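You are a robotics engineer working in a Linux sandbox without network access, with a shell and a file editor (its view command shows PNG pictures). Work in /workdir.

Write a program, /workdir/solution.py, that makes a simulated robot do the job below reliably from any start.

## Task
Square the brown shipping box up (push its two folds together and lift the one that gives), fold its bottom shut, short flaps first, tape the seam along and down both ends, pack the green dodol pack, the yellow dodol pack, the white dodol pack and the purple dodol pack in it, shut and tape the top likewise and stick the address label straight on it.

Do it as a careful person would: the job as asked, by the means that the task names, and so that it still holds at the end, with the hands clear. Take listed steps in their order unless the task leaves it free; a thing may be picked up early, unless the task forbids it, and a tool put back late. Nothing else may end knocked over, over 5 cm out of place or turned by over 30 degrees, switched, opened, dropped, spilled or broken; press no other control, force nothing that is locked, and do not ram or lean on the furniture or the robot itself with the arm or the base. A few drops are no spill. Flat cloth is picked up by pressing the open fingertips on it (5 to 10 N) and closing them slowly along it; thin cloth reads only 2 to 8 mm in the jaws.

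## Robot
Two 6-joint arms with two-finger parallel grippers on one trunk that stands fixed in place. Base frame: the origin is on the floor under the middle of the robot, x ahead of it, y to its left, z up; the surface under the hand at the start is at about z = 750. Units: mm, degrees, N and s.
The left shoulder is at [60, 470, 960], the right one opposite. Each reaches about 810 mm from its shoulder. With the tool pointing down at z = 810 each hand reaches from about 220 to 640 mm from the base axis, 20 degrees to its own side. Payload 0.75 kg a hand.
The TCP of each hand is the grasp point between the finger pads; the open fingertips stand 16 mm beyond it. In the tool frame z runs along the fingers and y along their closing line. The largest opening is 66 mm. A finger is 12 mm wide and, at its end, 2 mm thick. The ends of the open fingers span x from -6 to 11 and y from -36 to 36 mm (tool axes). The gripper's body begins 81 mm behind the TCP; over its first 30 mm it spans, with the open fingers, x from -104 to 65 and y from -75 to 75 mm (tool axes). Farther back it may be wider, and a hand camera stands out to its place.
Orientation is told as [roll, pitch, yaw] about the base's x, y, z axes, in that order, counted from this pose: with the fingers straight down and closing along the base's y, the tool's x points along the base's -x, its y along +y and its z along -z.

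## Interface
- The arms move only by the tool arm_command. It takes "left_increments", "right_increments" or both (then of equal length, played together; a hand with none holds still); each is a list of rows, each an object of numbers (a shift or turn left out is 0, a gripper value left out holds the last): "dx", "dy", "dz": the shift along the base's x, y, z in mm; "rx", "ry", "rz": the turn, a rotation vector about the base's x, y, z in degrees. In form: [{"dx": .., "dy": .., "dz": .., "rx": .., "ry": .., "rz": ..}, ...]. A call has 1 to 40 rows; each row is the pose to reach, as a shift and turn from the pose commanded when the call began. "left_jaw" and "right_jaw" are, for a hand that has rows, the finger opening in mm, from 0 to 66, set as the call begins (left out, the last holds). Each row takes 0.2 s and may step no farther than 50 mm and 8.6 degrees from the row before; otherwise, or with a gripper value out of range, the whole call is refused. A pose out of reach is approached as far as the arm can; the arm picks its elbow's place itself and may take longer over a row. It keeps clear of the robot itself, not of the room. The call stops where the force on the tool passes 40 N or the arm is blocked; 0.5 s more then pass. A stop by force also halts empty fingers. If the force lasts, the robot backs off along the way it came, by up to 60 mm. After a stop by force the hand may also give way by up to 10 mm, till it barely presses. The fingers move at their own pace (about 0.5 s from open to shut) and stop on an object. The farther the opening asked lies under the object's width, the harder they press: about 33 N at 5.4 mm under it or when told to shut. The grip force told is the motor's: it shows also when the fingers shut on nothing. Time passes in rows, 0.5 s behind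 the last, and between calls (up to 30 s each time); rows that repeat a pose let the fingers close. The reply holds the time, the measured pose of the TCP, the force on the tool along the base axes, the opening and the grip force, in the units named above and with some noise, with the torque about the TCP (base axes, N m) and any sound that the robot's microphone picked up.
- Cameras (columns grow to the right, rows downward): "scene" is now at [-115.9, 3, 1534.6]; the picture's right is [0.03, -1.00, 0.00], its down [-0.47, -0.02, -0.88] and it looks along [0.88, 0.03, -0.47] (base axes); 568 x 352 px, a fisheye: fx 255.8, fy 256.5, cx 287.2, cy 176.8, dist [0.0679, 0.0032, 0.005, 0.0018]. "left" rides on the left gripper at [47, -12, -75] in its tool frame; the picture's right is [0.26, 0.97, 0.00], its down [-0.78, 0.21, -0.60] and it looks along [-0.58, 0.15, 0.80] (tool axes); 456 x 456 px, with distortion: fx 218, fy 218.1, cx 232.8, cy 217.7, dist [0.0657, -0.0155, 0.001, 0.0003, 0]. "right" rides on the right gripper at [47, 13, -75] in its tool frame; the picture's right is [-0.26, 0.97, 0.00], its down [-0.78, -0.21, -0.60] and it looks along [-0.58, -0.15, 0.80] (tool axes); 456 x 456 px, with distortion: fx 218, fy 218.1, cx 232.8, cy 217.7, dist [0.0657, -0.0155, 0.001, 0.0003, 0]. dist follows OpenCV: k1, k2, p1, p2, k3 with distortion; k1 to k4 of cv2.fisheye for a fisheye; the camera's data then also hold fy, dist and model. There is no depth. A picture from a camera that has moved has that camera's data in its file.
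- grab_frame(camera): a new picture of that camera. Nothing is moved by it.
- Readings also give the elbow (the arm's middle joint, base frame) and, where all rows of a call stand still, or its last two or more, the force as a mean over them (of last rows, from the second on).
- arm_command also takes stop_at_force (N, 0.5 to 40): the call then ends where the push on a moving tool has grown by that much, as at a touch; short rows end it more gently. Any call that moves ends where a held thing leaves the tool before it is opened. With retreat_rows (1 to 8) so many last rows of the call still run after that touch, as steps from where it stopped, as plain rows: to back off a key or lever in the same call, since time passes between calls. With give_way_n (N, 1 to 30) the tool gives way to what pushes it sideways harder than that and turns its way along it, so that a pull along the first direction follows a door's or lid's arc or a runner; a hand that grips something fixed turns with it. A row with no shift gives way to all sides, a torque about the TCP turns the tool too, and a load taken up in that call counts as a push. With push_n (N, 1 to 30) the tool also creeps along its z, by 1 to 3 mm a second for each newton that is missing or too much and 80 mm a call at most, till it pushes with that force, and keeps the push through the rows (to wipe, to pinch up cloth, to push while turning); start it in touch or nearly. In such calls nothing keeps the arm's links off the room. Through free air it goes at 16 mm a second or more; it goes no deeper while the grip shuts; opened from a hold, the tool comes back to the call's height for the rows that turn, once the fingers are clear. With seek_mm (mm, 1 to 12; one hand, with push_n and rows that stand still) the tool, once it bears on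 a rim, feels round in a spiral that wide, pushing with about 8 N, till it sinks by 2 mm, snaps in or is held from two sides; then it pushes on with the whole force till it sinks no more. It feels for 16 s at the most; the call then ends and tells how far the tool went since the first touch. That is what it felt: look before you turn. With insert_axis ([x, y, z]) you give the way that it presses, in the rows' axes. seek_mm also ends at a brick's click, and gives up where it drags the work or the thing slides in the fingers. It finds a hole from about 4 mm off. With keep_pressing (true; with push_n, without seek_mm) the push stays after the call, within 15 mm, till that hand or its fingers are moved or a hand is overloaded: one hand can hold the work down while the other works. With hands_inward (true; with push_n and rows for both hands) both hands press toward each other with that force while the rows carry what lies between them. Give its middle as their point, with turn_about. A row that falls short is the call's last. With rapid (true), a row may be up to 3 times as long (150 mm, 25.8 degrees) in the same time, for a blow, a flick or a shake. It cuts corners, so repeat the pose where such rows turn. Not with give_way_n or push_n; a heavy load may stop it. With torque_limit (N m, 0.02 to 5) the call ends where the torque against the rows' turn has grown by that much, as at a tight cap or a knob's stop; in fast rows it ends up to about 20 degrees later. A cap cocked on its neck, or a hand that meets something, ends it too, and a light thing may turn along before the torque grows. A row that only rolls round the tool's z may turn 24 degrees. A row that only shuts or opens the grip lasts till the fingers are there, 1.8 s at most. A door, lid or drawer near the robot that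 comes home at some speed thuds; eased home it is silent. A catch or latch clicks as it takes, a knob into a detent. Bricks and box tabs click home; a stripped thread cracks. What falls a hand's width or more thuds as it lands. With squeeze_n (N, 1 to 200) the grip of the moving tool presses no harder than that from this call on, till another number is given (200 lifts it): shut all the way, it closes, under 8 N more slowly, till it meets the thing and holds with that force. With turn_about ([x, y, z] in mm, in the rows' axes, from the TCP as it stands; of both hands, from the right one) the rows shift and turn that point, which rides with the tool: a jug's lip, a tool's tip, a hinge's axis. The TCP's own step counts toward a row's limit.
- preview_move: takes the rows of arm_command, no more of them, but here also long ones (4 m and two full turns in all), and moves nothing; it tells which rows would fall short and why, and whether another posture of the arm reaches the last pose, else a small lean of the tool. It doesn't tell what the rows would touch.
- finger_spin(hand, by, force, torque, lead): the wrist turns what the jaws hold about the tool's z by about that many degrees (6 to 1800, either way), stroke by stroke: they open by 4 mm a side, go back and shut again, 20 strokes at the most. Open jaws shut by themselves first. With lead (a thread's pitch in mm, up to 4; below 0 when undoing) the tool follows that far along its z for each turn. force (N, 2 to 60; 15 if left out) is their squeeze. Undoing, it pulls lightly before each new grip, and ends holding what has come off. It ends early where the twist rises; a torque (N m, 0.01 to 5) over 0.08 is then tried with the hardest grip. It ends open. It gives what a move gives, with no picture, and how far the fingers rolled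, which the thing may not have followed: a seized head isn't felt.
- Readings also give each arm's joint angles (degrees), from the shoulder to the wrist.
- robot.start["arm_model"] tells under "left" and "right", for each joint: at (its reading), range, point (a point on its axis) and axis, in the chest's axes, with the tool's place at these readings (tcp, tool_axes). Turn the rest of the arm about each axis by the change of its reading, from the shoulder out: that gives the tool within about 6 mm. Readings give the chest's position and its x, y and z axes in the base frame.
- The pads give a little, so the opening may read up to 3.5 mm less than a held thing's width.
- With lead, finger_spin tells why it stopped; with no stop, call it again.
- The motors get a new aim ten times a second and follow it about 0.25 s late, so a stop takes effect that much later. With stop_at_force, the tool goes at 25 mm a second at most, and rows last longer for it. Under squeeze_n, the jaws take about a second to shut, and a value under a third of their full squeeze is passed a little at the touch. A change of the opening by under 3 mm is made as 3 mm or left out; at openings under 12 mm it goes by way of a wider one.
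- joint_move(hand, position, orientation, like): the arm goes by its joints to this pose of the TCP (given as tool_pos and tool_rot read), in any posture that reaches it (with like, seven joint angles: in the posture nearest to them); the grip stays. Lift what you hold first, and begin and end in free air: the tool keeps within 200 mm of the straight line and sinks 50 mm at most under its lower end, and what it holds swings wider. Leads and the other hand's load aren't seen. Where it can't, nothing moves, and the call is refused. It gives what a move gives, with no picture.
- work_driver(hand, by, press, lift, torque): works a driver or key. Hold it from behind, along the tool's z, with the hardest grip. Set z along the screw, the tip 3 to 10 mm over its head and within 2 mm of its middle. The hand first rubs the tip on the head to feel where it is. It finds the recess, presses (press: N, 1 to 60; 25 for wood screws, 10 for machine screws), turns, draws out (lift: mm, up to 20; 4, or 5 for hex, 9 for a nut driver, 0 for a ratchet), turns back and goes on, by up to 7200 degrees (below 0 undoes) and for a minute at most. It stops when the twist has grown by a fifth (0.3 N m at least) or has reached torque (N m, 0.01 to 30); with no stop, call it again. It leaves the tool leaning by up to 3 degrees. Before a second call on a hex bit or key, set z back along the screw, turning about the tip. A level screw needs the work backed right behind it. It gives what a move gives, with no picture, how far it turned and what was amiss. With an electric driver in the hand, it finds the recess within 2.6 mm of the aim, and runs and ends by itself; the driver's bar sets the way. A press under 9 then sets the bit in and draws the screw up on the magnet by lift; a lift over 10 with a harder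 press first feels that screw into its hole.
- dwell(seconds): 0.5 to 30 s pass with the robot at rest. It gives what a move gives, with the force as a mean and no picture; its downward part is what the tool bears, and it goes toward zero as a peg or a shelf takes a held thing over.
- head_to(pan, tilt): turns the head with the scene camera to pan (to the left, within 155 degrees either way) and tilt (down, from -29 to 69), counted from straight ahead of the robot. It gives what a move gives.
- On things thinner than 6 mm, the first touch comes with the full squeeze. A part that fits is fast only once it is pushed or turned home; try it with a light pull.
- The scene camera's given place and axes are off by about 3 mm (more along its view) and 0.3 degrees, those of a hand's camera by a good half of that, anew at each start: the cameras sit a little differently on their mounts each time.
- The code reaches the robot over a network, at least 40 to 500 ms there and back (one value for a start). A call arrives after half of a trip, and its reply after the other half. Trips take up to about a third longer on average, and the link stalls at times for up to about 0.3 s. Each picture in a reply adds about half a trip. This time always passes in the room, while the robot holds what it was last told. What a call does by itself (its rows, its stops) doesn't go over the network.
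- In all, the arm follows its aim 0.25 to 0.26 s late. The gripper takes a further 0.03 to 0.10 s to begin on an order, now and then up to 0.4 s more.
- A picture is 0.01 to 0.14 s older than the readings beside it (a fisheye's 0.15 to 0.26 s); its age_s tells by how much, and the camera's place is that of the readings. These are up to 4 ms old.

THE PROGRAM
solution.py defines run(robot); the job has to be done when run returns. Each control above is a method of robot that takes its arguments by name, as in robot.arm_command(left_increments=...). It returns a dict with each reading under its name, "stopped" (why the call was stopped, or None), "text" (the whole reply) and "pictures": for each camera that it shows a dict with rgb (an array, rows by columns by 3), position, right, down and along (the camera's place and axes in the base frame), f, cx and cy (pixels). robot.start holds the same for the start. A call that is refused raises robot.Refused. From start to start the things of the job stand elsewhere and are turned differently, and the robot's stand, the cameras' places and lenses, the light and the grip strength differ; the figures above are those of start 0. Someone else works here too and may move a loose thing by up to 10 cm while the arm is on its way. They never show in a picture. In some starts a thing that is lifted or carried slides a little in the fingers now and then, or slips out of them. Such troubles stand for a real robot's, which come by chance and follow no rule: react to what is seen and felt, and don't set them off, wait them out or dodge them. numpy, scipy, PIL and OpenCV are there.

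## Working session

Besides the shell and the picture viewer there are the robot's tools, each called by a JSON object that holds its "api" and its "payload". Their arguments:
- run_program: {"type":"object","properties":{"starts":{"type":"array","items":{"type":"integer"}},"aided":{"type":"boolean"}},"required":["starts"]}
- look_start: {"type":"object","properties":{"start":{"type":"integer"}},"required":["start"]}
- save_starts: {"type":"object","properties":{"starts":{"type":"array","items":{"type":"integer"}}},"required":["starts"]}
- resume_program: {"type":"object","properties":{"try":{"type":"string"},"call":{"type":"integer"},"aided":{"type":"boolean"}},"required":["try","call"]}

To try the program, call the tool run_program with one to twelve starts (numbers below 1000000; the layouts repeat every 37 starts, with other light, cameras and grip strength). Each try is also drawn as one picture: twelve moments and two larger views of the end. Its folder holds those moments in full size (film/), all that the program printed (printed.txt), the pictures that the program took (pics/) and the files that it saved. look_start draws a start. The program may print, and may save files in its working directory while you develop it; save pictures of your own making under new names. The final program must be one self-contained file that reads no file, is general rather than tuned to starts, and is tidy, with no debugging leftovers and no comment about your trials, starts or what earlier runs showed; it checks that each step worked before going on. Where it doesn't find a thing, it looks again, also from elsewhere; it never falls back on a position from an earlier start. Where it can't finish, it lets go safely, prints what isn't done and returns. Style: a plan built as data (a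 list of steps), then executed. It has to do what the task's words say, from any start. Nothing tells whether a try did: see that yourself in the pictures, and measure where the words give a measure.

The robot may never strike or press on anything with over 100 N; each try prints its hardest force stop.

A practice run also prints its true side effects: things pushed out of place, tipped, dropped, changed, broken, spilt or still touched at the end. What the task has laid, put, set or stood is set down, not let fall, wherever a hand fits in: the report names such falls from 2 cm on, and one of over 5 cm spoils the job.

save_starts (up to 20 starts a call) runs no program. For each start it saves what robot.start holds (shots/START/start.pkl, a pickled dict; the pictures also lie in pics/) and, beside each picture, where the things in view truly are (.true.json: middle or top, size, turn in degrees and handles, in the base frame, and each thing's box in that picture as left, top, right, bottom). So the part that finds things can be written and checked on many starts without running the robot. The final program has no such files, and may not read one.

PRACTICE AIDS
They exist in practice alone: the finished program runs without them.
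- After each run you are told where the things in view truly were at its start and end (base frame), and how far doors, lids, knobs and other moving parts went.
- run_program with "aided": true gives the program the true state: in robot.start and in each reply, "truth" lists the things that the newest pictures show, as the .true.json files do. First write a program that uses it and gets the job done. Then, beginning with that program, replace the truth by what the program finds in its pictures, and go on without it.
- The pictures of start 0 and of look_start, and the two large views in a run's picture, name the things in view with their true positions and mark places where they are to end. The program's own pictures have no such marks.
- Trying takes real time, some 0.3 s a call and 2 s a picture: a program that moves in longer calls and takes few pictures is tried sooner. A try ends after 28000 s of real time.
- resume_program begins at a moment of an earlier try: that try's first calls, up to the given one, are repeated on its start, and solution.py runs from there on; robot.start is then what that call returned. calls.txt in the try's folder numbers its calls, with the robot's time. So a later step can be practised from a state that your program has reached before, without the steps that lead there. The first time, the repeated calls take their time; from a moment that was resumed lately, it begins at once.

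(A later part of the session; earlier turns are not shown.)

View /workdir/v/a.png

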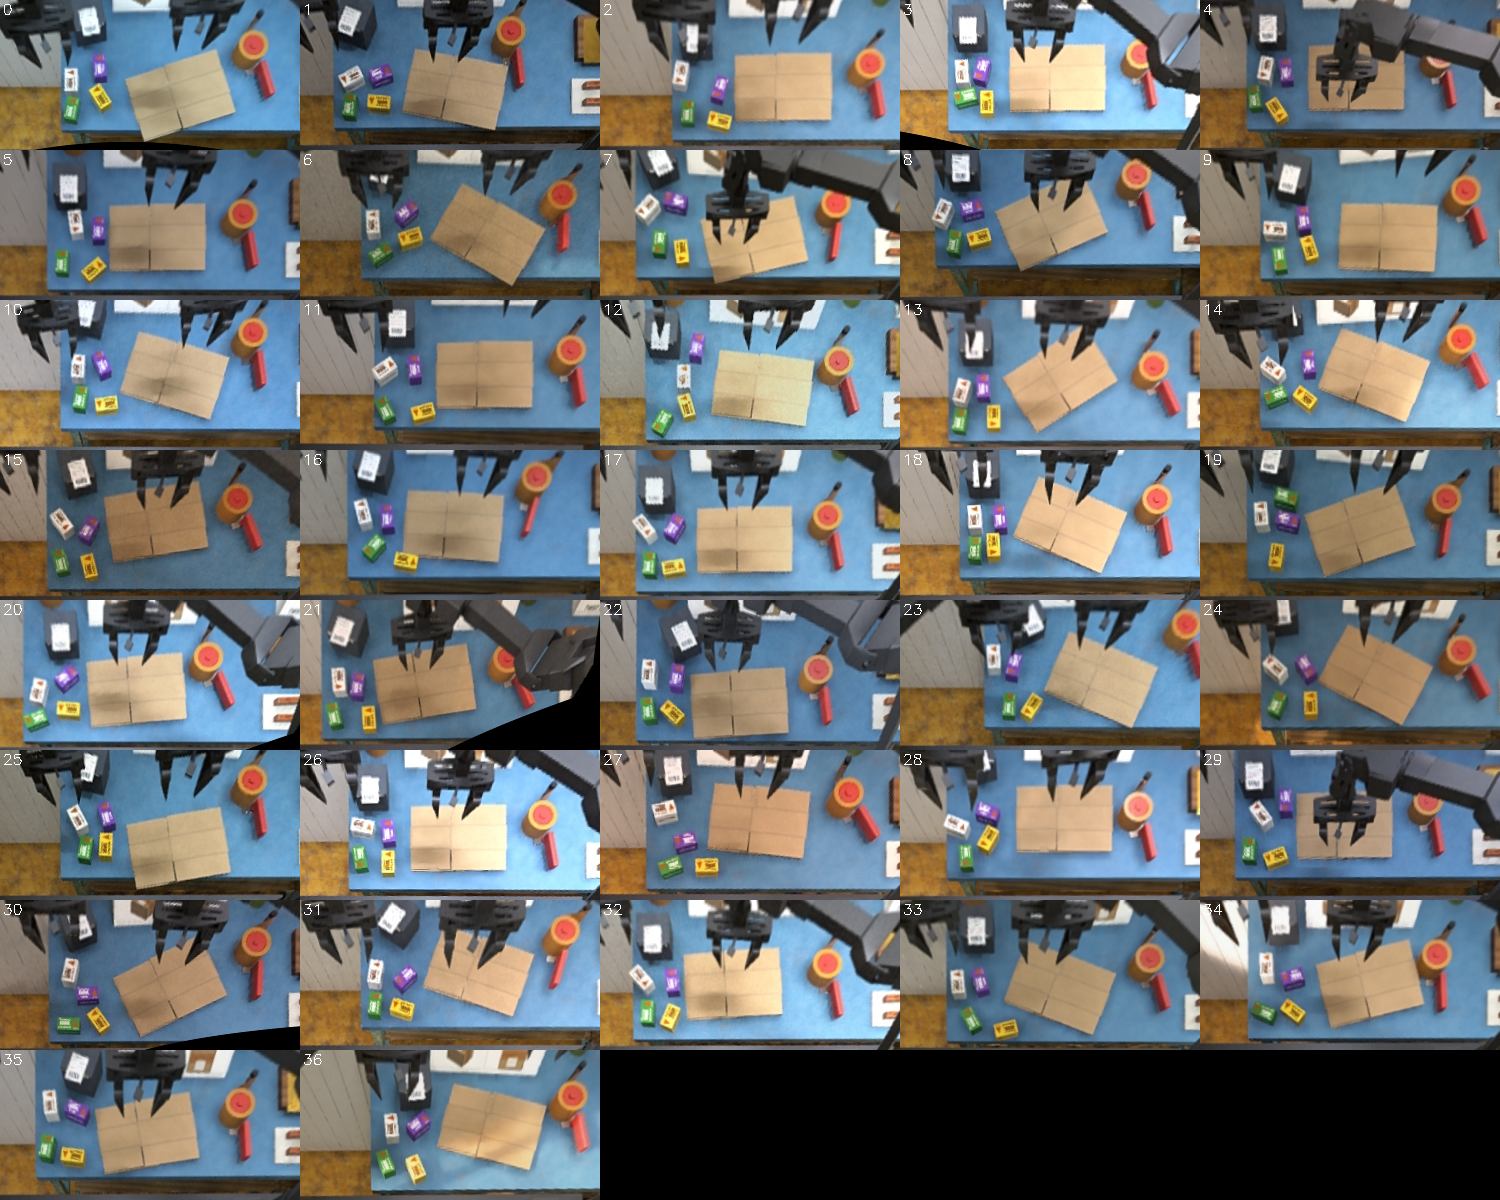

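```bash
cd /workdir && ls -la . src exp | head -120 && wc -l src/*.py
```

```text
.:
total 100
drwxr-xr-x 10 agent agent  4096 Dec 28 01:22 .
drwxr-xr-x 22 root  root   4096 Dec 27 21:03 ..
drwxr-xr-x  2 agent agent  4096 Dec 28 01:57 __pycache__
-rw-r--r--  1 agent agent  2019 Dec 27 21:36 dev.py
-rw-r--r--  1 agent agent  2013 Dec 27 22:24 dry.py
drwxr-xr-x  2 agent agent  4096 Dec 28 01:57 exp
-rwxr-xr-x  1 agent agent   144 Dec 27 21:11 mk.sh
-rwxr-xr-x  1 agent agent  1039 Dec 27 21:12 mont.py
drwxr-xr-x  2 agent agent  4096 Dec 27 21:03 pics
drwxr-xr-x 57 agent agent  4096 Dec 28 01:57 runs
drwxr-xr-x 39 agent agent  4096 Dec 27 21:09 shots
-rw-r--r--  1 agent agent 32073 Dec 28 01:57 solution.py
drwxr-xr-x  2 agent agent  4096 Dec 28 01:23 src
drwxr-xr-x  3 agent agent  4096 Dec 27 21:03 start0
drwxr-xr-x  2 agent agent  4096 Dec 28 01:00 v

exp:
total 220
drwxr-xr-x  2 agent agent 4096 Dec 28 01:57 .
drwxr-xr-x 10 agent agent 4096 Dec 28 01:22 ..
-rw-r--r--  1 agent agent 3104 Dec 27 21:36 cal.py
-rw-r--r--  1 agent agent 1214 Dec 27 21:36 cal2.py
-rw-r--r--  1 agent agent 1799 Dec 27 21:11 e1.py
-rw-r--r--  1 agent agent 1445 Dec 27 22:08 e10.py
-rw-r--r--  1 agent agent 1421 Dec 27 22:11 e11.py
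-rw-r--r--  1 agent agent 1720 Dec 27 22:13 e12.py
-rw-r--r--  1 agent agent 1989 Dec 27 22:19 e13.py
-rw-r--r--  1 agent agent 2357 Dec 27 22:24 e14.py
-rw-r--r--  1 agent agent 1577 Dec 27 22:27 e15.py
-rw-r--r--  1 agent agent 1328 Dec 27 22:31 e16.py
-rw-r--r--  1 agent agent 2482 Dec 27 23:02 e17.py
-rw-r--r--  1 agent agent 2118 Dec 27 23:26 e18.py
-rw-r--r--  1 agent agent 1527 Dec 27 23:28 e19.py
-rw-r--r--  1 agent agent 1252 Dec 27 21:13 e2.py
-rw-r--r--  1 agent agent  834 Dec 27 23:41 e20.py
-rw-r--r--  1 agent agent 1671 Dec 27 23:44 e21.py
-rw-r--r--  1 agent agent 1574 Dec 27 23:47 e22.py
-rw-r--r--  1 agent agent 4378 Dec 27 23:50 e23.py
-rw-r--r--  1 agent agent 3079 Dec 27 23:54 e24.py
-rw-r--r--  1 agent agent 2557 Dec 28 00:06 e25.py
-rw-r--r--  1 agent agent 2098 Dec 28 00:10 e26.py
-rw-r--r--  1 agent agent 2131 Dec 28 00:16 e27.py
-rw-r--r--  1 agent agent 1595 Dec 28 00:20 e28.py
-rw-r--r--  1 agent agent 1920 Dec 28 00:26 e29.py
-rw-r--r--  1 agent agent 2781 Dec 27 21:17 e3.py
-rw-r--r--  1 agent agent 1859 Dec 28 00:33 e30.py
-rw-r--r--  1 agent agent 1942 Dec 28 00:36 e31.py
-rw-r--r--  1 agent agent 1418 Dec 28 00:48 e32.py
-rw-r--r--  1 agent agent 1822 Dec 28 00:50 e33.py
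-rw-r--r--  1 agent agent 2399 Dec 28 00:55 e34.py
-rw-r--r--  1 agent agent 2744 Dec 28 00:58 e35.py
-rw-r--r--  1 agent agent 2027 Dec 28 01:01 e36.py
-rw-r--r--  1 agent agent 2644 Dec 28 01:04 e37.py
-rw-r--r--  1 agent agent 2950 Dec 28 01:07 e38.py
-rw-r--r--  1 agent agent 2643 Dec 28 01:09 e39.py
-rw-r--r--  1 agent agent 1546 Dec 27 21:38 e4.py
-rw-r--r--  1 agent agent 5223 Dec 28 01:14 e40.py
-rw-r--r--  1 agent agent 3042 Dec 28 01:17 e41.py
-rw-r--r--  1 agent agent 3913 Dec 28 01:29 e42.py
-rw-r--r--  1 agent agent 2676 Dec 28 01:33 e43.py
-rw-r--r--  1 agent agent 2375 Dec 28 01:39 e44.py
-rw-r--r--  1 agent agent 2658 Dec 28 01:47 e45.py
-rw-r--r--  1 agent agent 1952 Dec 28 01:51 e46.py
-rw-r--r--  1 agent agent 1803 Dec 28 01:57 e47.py
-rw-r--r--  1 agent agent 1539 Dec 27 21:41 e5.py
-rw-r--r--  1 agent agent 2012 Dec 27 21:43 e6.py
-rw-r--r--  1 agent agent 2045 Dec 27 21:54 e7.py
-rw-r--r--  1 agent agent 1883 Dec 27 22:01 e8.py
-rw-r--r--  1 agent agent 1636 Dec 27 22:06 e9.py
-rw-r--r--  1 agent agent 2001 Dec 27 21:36 fit_lag.py
-rw-r--r--  1 agent agent 1947 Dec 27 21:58 layouts.py

src:
total 52
drwxr-xr-x  2 agent agent  4096 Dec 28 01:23 .
drwxr-xr-x 10 agent agent  4096 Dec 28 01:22 ..
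-rw-r--r--  1 agent agent  8947 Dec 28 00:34 arms.py
-rw-r--r--  1 agent agent  4090 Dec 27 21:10 base.py
-rw-r--r--  1 agent agent  2500 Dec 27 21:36 boxmodel.py
-rw-r--r--  1 agent agent  2519 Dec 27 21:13 cam.py
-rw-r--r--  1 agent agent  1469 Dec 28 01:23 clear.py
-rw-r--r--  1 agent agent 10745 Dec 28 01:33 debug.py
-rw-r--r--  1 agent agent  3993 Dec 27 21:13 motion0.py
  211 src/arms.py
  138 src/base.py
   57 src/boxmodel.py
   55 src/cam.py
   34 src/clear.py
  200 src/debug.py
   92 src/motion0.py
  787 total
```

```bash
cd /workdir && cat src/base.py src/cam.py src/boxmodel.py
```

```text
import math
import time

import cv2
import numpy as np
from scipy.optimize import least_squares
from scipy.spatial.transform import Rotation

# ---------------------------------------------------------------- geometry

UP = np.array([0.0, 0.0, 1.0])
TOOL_DOWN = np.diag([-1.0, 1.0, -1.0])
SIDE = {"left": 1.0, "right": -1.0}
OTHER = {"left": "right", "right": "left"}


def vec(*v):
    return np.array(v, float)


def unit(v):
    v = np.asarray(v, float)
    return v / np.linalg.norm(v)


def rot(axis, degrees):
    return Rotation.from_rotvec(unit(axis) * math.radians(degrees)).as_matrix()


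def rotvec(R):
    return np.degrees(Rotation.from_matrix(R).as_rotvec())


def from_rotvec(v):
    return Rotation.from_rotvec(np.radians(v)).as_matrix()


def pose(R=None, p=None):
    T = np.eye(4)
    if R is not None:
        T[:3, :3] = R
    if p is not None:
        T[:3, 3] = p
    return T


def inv(T):
    return pose(T[:3, :3].T, -T[:3, :3].T @ T[:3, 3])


def apply(T, points):
    return np.asarray(points, float) @ T[:3, :3].T + T[:3, 3]


def shifted(T, d):
    return pose(T[:3, :3], T[:3, 3] + np.asarray(d, float))


def tool_axes(along, closing):
    """Axes of a tool whose fingers point `along` and close as nearly as can be along `closing`."""
    z = unit(along)
    y = unit(np.asarray(closing, float) - z * np.dot(closing, z))
    return np.column_stack([np.cross(y, z), y, z])


def blend(A, B, t):
    R = from_rotvec(t * rotvec(B[:3, :3] @ A[:3, :3].T)) @ A[:3, :3]
    return pose(R, A[:3, 3] + t * (B[:3, 3] - A[:3, 3]))


def gap(A, B):
    """Distance (mm) and angle (degrees) between two poses."""
    return np.linalg.norm(A[:3, 3] - B[:3, 3]), np.linalg.norm(rotvec(B[:3, :3] @ A[:3, :3].T))


def wrap(degrees, period=360.0):
    return (degrees + period / 2) % period - period / 2


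# ---------------------------------------------------------------- arm kinematics

UPPER_ARM, UPPER_ARM_BEND, FOREARM, HAND_LENGTH = 305.9, 11.31, 300.0, 199.8
JOINT_LOW = vec(-175, -104, 2, -175, -105, -175)
JOINT_HIGH = vec(175, 70, 178, 175, 126, 175)
Y_AXIS = vec(0, 1, 0)


def shoulder(hand):
    return vec(60, 470 * SIDE[hand], 960)


def forward(hand, q):
    """Tool pose, elbow and wrist for six joint angles."""
    s = -SIDE[hand]
    R = rot(UP, s * q[0])
    elbow = shoulder(hand) + R @ rot(Y_AXIS, q[1] + UPPER_ARM_BEND) @ (UP * UPPER_ARM)
    R = R @ rot(Y_AXIS, q[1] + q[2])
    wrist = elbow + R[:, 2] * FOREARM
    R = R @ rot(UP, s * q[3]) @ rot(Y_AXIS, q[4]) @ rot(UP, s * q[5])
    return pose(R, wrist + R[:, 2] * HAND_LENGTH), elbow, wrist


def postures(hand, T):
    """Both wrist postures for a tool pose, within the joints' ranges or not; none if it is too far."""
    s = -SIDE[hand]
    w = T[:3, 3] - T[:3, 2] * HAND_LENGTH - shoulder(hand)
    d = np.linalg.norm(w)
    if not 60 < d < UPPER_ARM + FOREARM - 0.5:
        return []
    swing = math.degrees(math.atan2(w[1], w[0]))
    lift = math.degrees(math.acos((UPPER_ARM ** 2 + d * d - FOREARM ** 2) / (2 * UPPER_ARM * d)))
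    bend = 180 - math.degrees(math.acos((UPPER_ARM ** 2 + FOREARM ** 2 - d * d) / (2 * UPPER_ARM * FOREARM)))
    q1 = math.degrees(math.acos(w[2] / d)) - lift - UPPER_ARM_BEND
    q2 = bend + UPPER_ARM_BEND
    M = (rot(UP, swing) @ rot(Y_AXIS, q1 + q2)).T @ T[:3, :3]
    a = math.degrees(math.atan2(M[1, 2], M[0, 2]))
    b = math.degrees(math.acos(np.clip(M[2, 2], -1, 1)))
    c = math.degrees(math.atan2(M[2, 1], -M[2, 0]))
    return [vec(s * swing, q1, q2, s * a, b, s * c),
            vec(s * swing, q1, q2, s * wrap(a + 180), -b, s * wrap(c + 180))]


def joint_margin(q):
    return float(min((q - JOINT_LOW).min(), (JOINT_HIGH - q).min()))


def read_pose(reply, hand):
    R = Rotation.from_euler("xyz", reply[hand + "_tool_rot"], degrees=True).as_matrix() @ TOOL_DOWN
    return pose(R, reply[hand + "_tool_pos"])


def read_joints(reply, hand):
    return np.delete(np.array(reply[hand + "_joint angles"], float), 2)


def euler(T):
    return [float(a) for a in Rotation.from_matrix(T[:3, :3] @ TOOL_DOWN.T).as_euler("xyz", degrees=True)]


# ---------------------------------------------------------------- cameras

class View:
    """A picture with the lens and the pose (camera to base) it was taken with."""

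    def __init__(self, picture):
        self.rgb = np.asarray(picture["rgb"])
        axes = np.column_stack([picture["right"], picture["down"], picture["along"]])
        self.T = pose(Rotation.from_matrix(axes).as_matrix(), picture["position"])
        self.f = vec(picture["f"], picture.get("fy", picture["f"]))
        self.c = vec(picture["cx"], picture["cy"])
        self.dist = np.asarray(picture["dist"], float)
        self.fisheye = picture["model"] == "fisheye"

    def pixels(self, points):
        """Where points of the camera's own frame show; far outside the picture if behind it."""
        P = np.asarray(points, float)
        x, y, z = P[..., 0], P[..., 1], P[..., 2]
        k = self.dist
        if self.fisheye:
            r = np.hypot(x, y) + 1e-9
            t = np.arctan2(r, z)
            s = t * (1 + k[0] * t ** 2 + k[1] * t ** 4 + k[2] * t ** 6 + k[3] * t ** 8) / r
            u, v = x * s, y * s
        else:
            z = np.maximum(z, 1e-3)
            x, y = x / z, y / z
            r2 = np.minimum(x * x + y * y, 3.0)
            s = 1 + k[0] * r2 + k[1] * r2 ** 2 + k[4] * r2 ** 3
            u = x * s + 2 * k[2] * x * y + k[3] * (r2 + 2 * x * x)
            v = y * s + k[2] * (r2 + 2 * y * y) + 2 * k[3] * x * y
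        return np.stack([u, v], -1) * self.f + self.c

    def project(self, points):
        return self.pixels(apply(inv(self.T), points))

    def rays(self, pixels):
        """Unit directions, in the base frame, that these pixels look along."""
        px = np.asarray(pixels, float)
        K = np.array([[self.f[0], 0, self.c[0]], [0, self.f[1], self.c[1]], [0, 0, 1]])
        undistort = cv2.fisheye.undistortPoints if self.fisheye else cv2.undistortPoints
        xy = undistort(px.reshape(-1, 1, 2), K, self.dist).reshape(-1, 2)
        d = np.c_[xy, np.ones(len(xy))] @ self.T[:3, :3].T
        return (d / np.linalg.norm(d, axis=1, keepdims=True)).reshape(px.shape[:-1] + (3,))

    def on_level(self, pixels, z):
        d = self.rays(pixels)
        return self.T[:3, 3] + d * ((z - self.T[2, 3]) / d[..., 2:3])

    def sample(self, points, image=None):
        """The picture's values at a grid of points."""
        px = self.project(points).astype(np.float32)
        return cv2.remap(self.rgb if image is None else image, px[..., 0], px[..., 1], cv2.INTER_LINEAR)


# ---------------------------------------------------------------- the box as twelve hinged plates

TABLE_Z = 750.0
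LENGTH, WIDTH, BOARD, FLAP, SLOT = 220.0, 160.0, 3.5, 81.0, 3.0
HALF_HEIGHT = (48.0, 44.0, 48.0, 44.0)
BOTTOM, TOP = 0, 1


def box_plates(square, flaps):
    """Middles, axes and half sizes of the four walls and eight flaps in the box's own frame.

    x runs along the long walls and z toward the top. `square` is 90 when squared up; flaps[end][wall]
    is 0 for a flap in line with its wall and 90 for a shut one. Walls 0 and 2 are the long ones.
    """
    a = math.radians(square)
    across = vec(-math.cos(a), math.sin(a), 0)
    outward = vec(math.sin(a), math.cos(a), 0)
    x, y = vec(1, 0, 0), vec(0, 1, 0)
    middle = np.array([-across * WIDTH / 2, -x * LENGTH / 2, across * WIDTH / 2, x * LENGTH / 2])
    normal = np.array([-y, -outward, y, outward])
    along = np.array([x, across, x, across])
    middle = middle + normal * BOARD / 2
    height = np.array(HALF_HEIGHT)
    half = vec(LENGTH, WIDTH, LENGTH, WIDTH) / 2
    up = np.tile(UP, (4, 1))
    middles, axes = [middle], [np.stack([along, up, normal], -1)]
    sizes = [np.c_[half, height, np.full(4, BOARD / 2)]]
    for end, sign in ((BOTTOM, -1), (TOP, 1)):
        t = np.radians(flaps[end])[:, None]
        out = sign * up * np.cos(t) - normal * np.sin(t)
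        middles.append(middle + sign * up * height[:, None] + out * FLAP / 2)
        axes.append(np.stack([along, out, normal * np.cos(t) + sign * up * np.sin(t)], -1))
        sizes.append(np.c_[half - SLOT, np.full(4, FLAP / 2), np.full(4, BOARD / 2)])
    return np.concatenate(middles), np.concatenate(axes), np.concatenate(sizes)


class Box:
    def __init__(self, T, square=90.0, flaps=None):
        self.T, self.square = T, square
        self.flaps = np.zeros((2, 4)) if flaps is None else np.array(flaps, float)

    def plates(self):
        middles, axes, sizes = box_plates(self.square, self.flaps)
        return apply(self.T, middles), self.T[:3, :3] @ axes, sizes


def hits(plates, origin, rays):
    """Distance along each ray to each plate; infinite where it misses."""
    middles, axes, sizes = plates
    o = np.einsum("pi,pij->pj", origin - middles, axes)
    d = np.einsum("ni,pij->npj", rays, axes)
    d = np.where(np.abs(d) < 1e-9, 1e-9, d)
    a, b = (-sizes - o) / d, (sizes - o) / d
    near, far = np.minimum(a, b).max(-1), np.maximum(a, b).min(-1)
    return np.where((near <= far) & (near > 0), near, np.inf)
```

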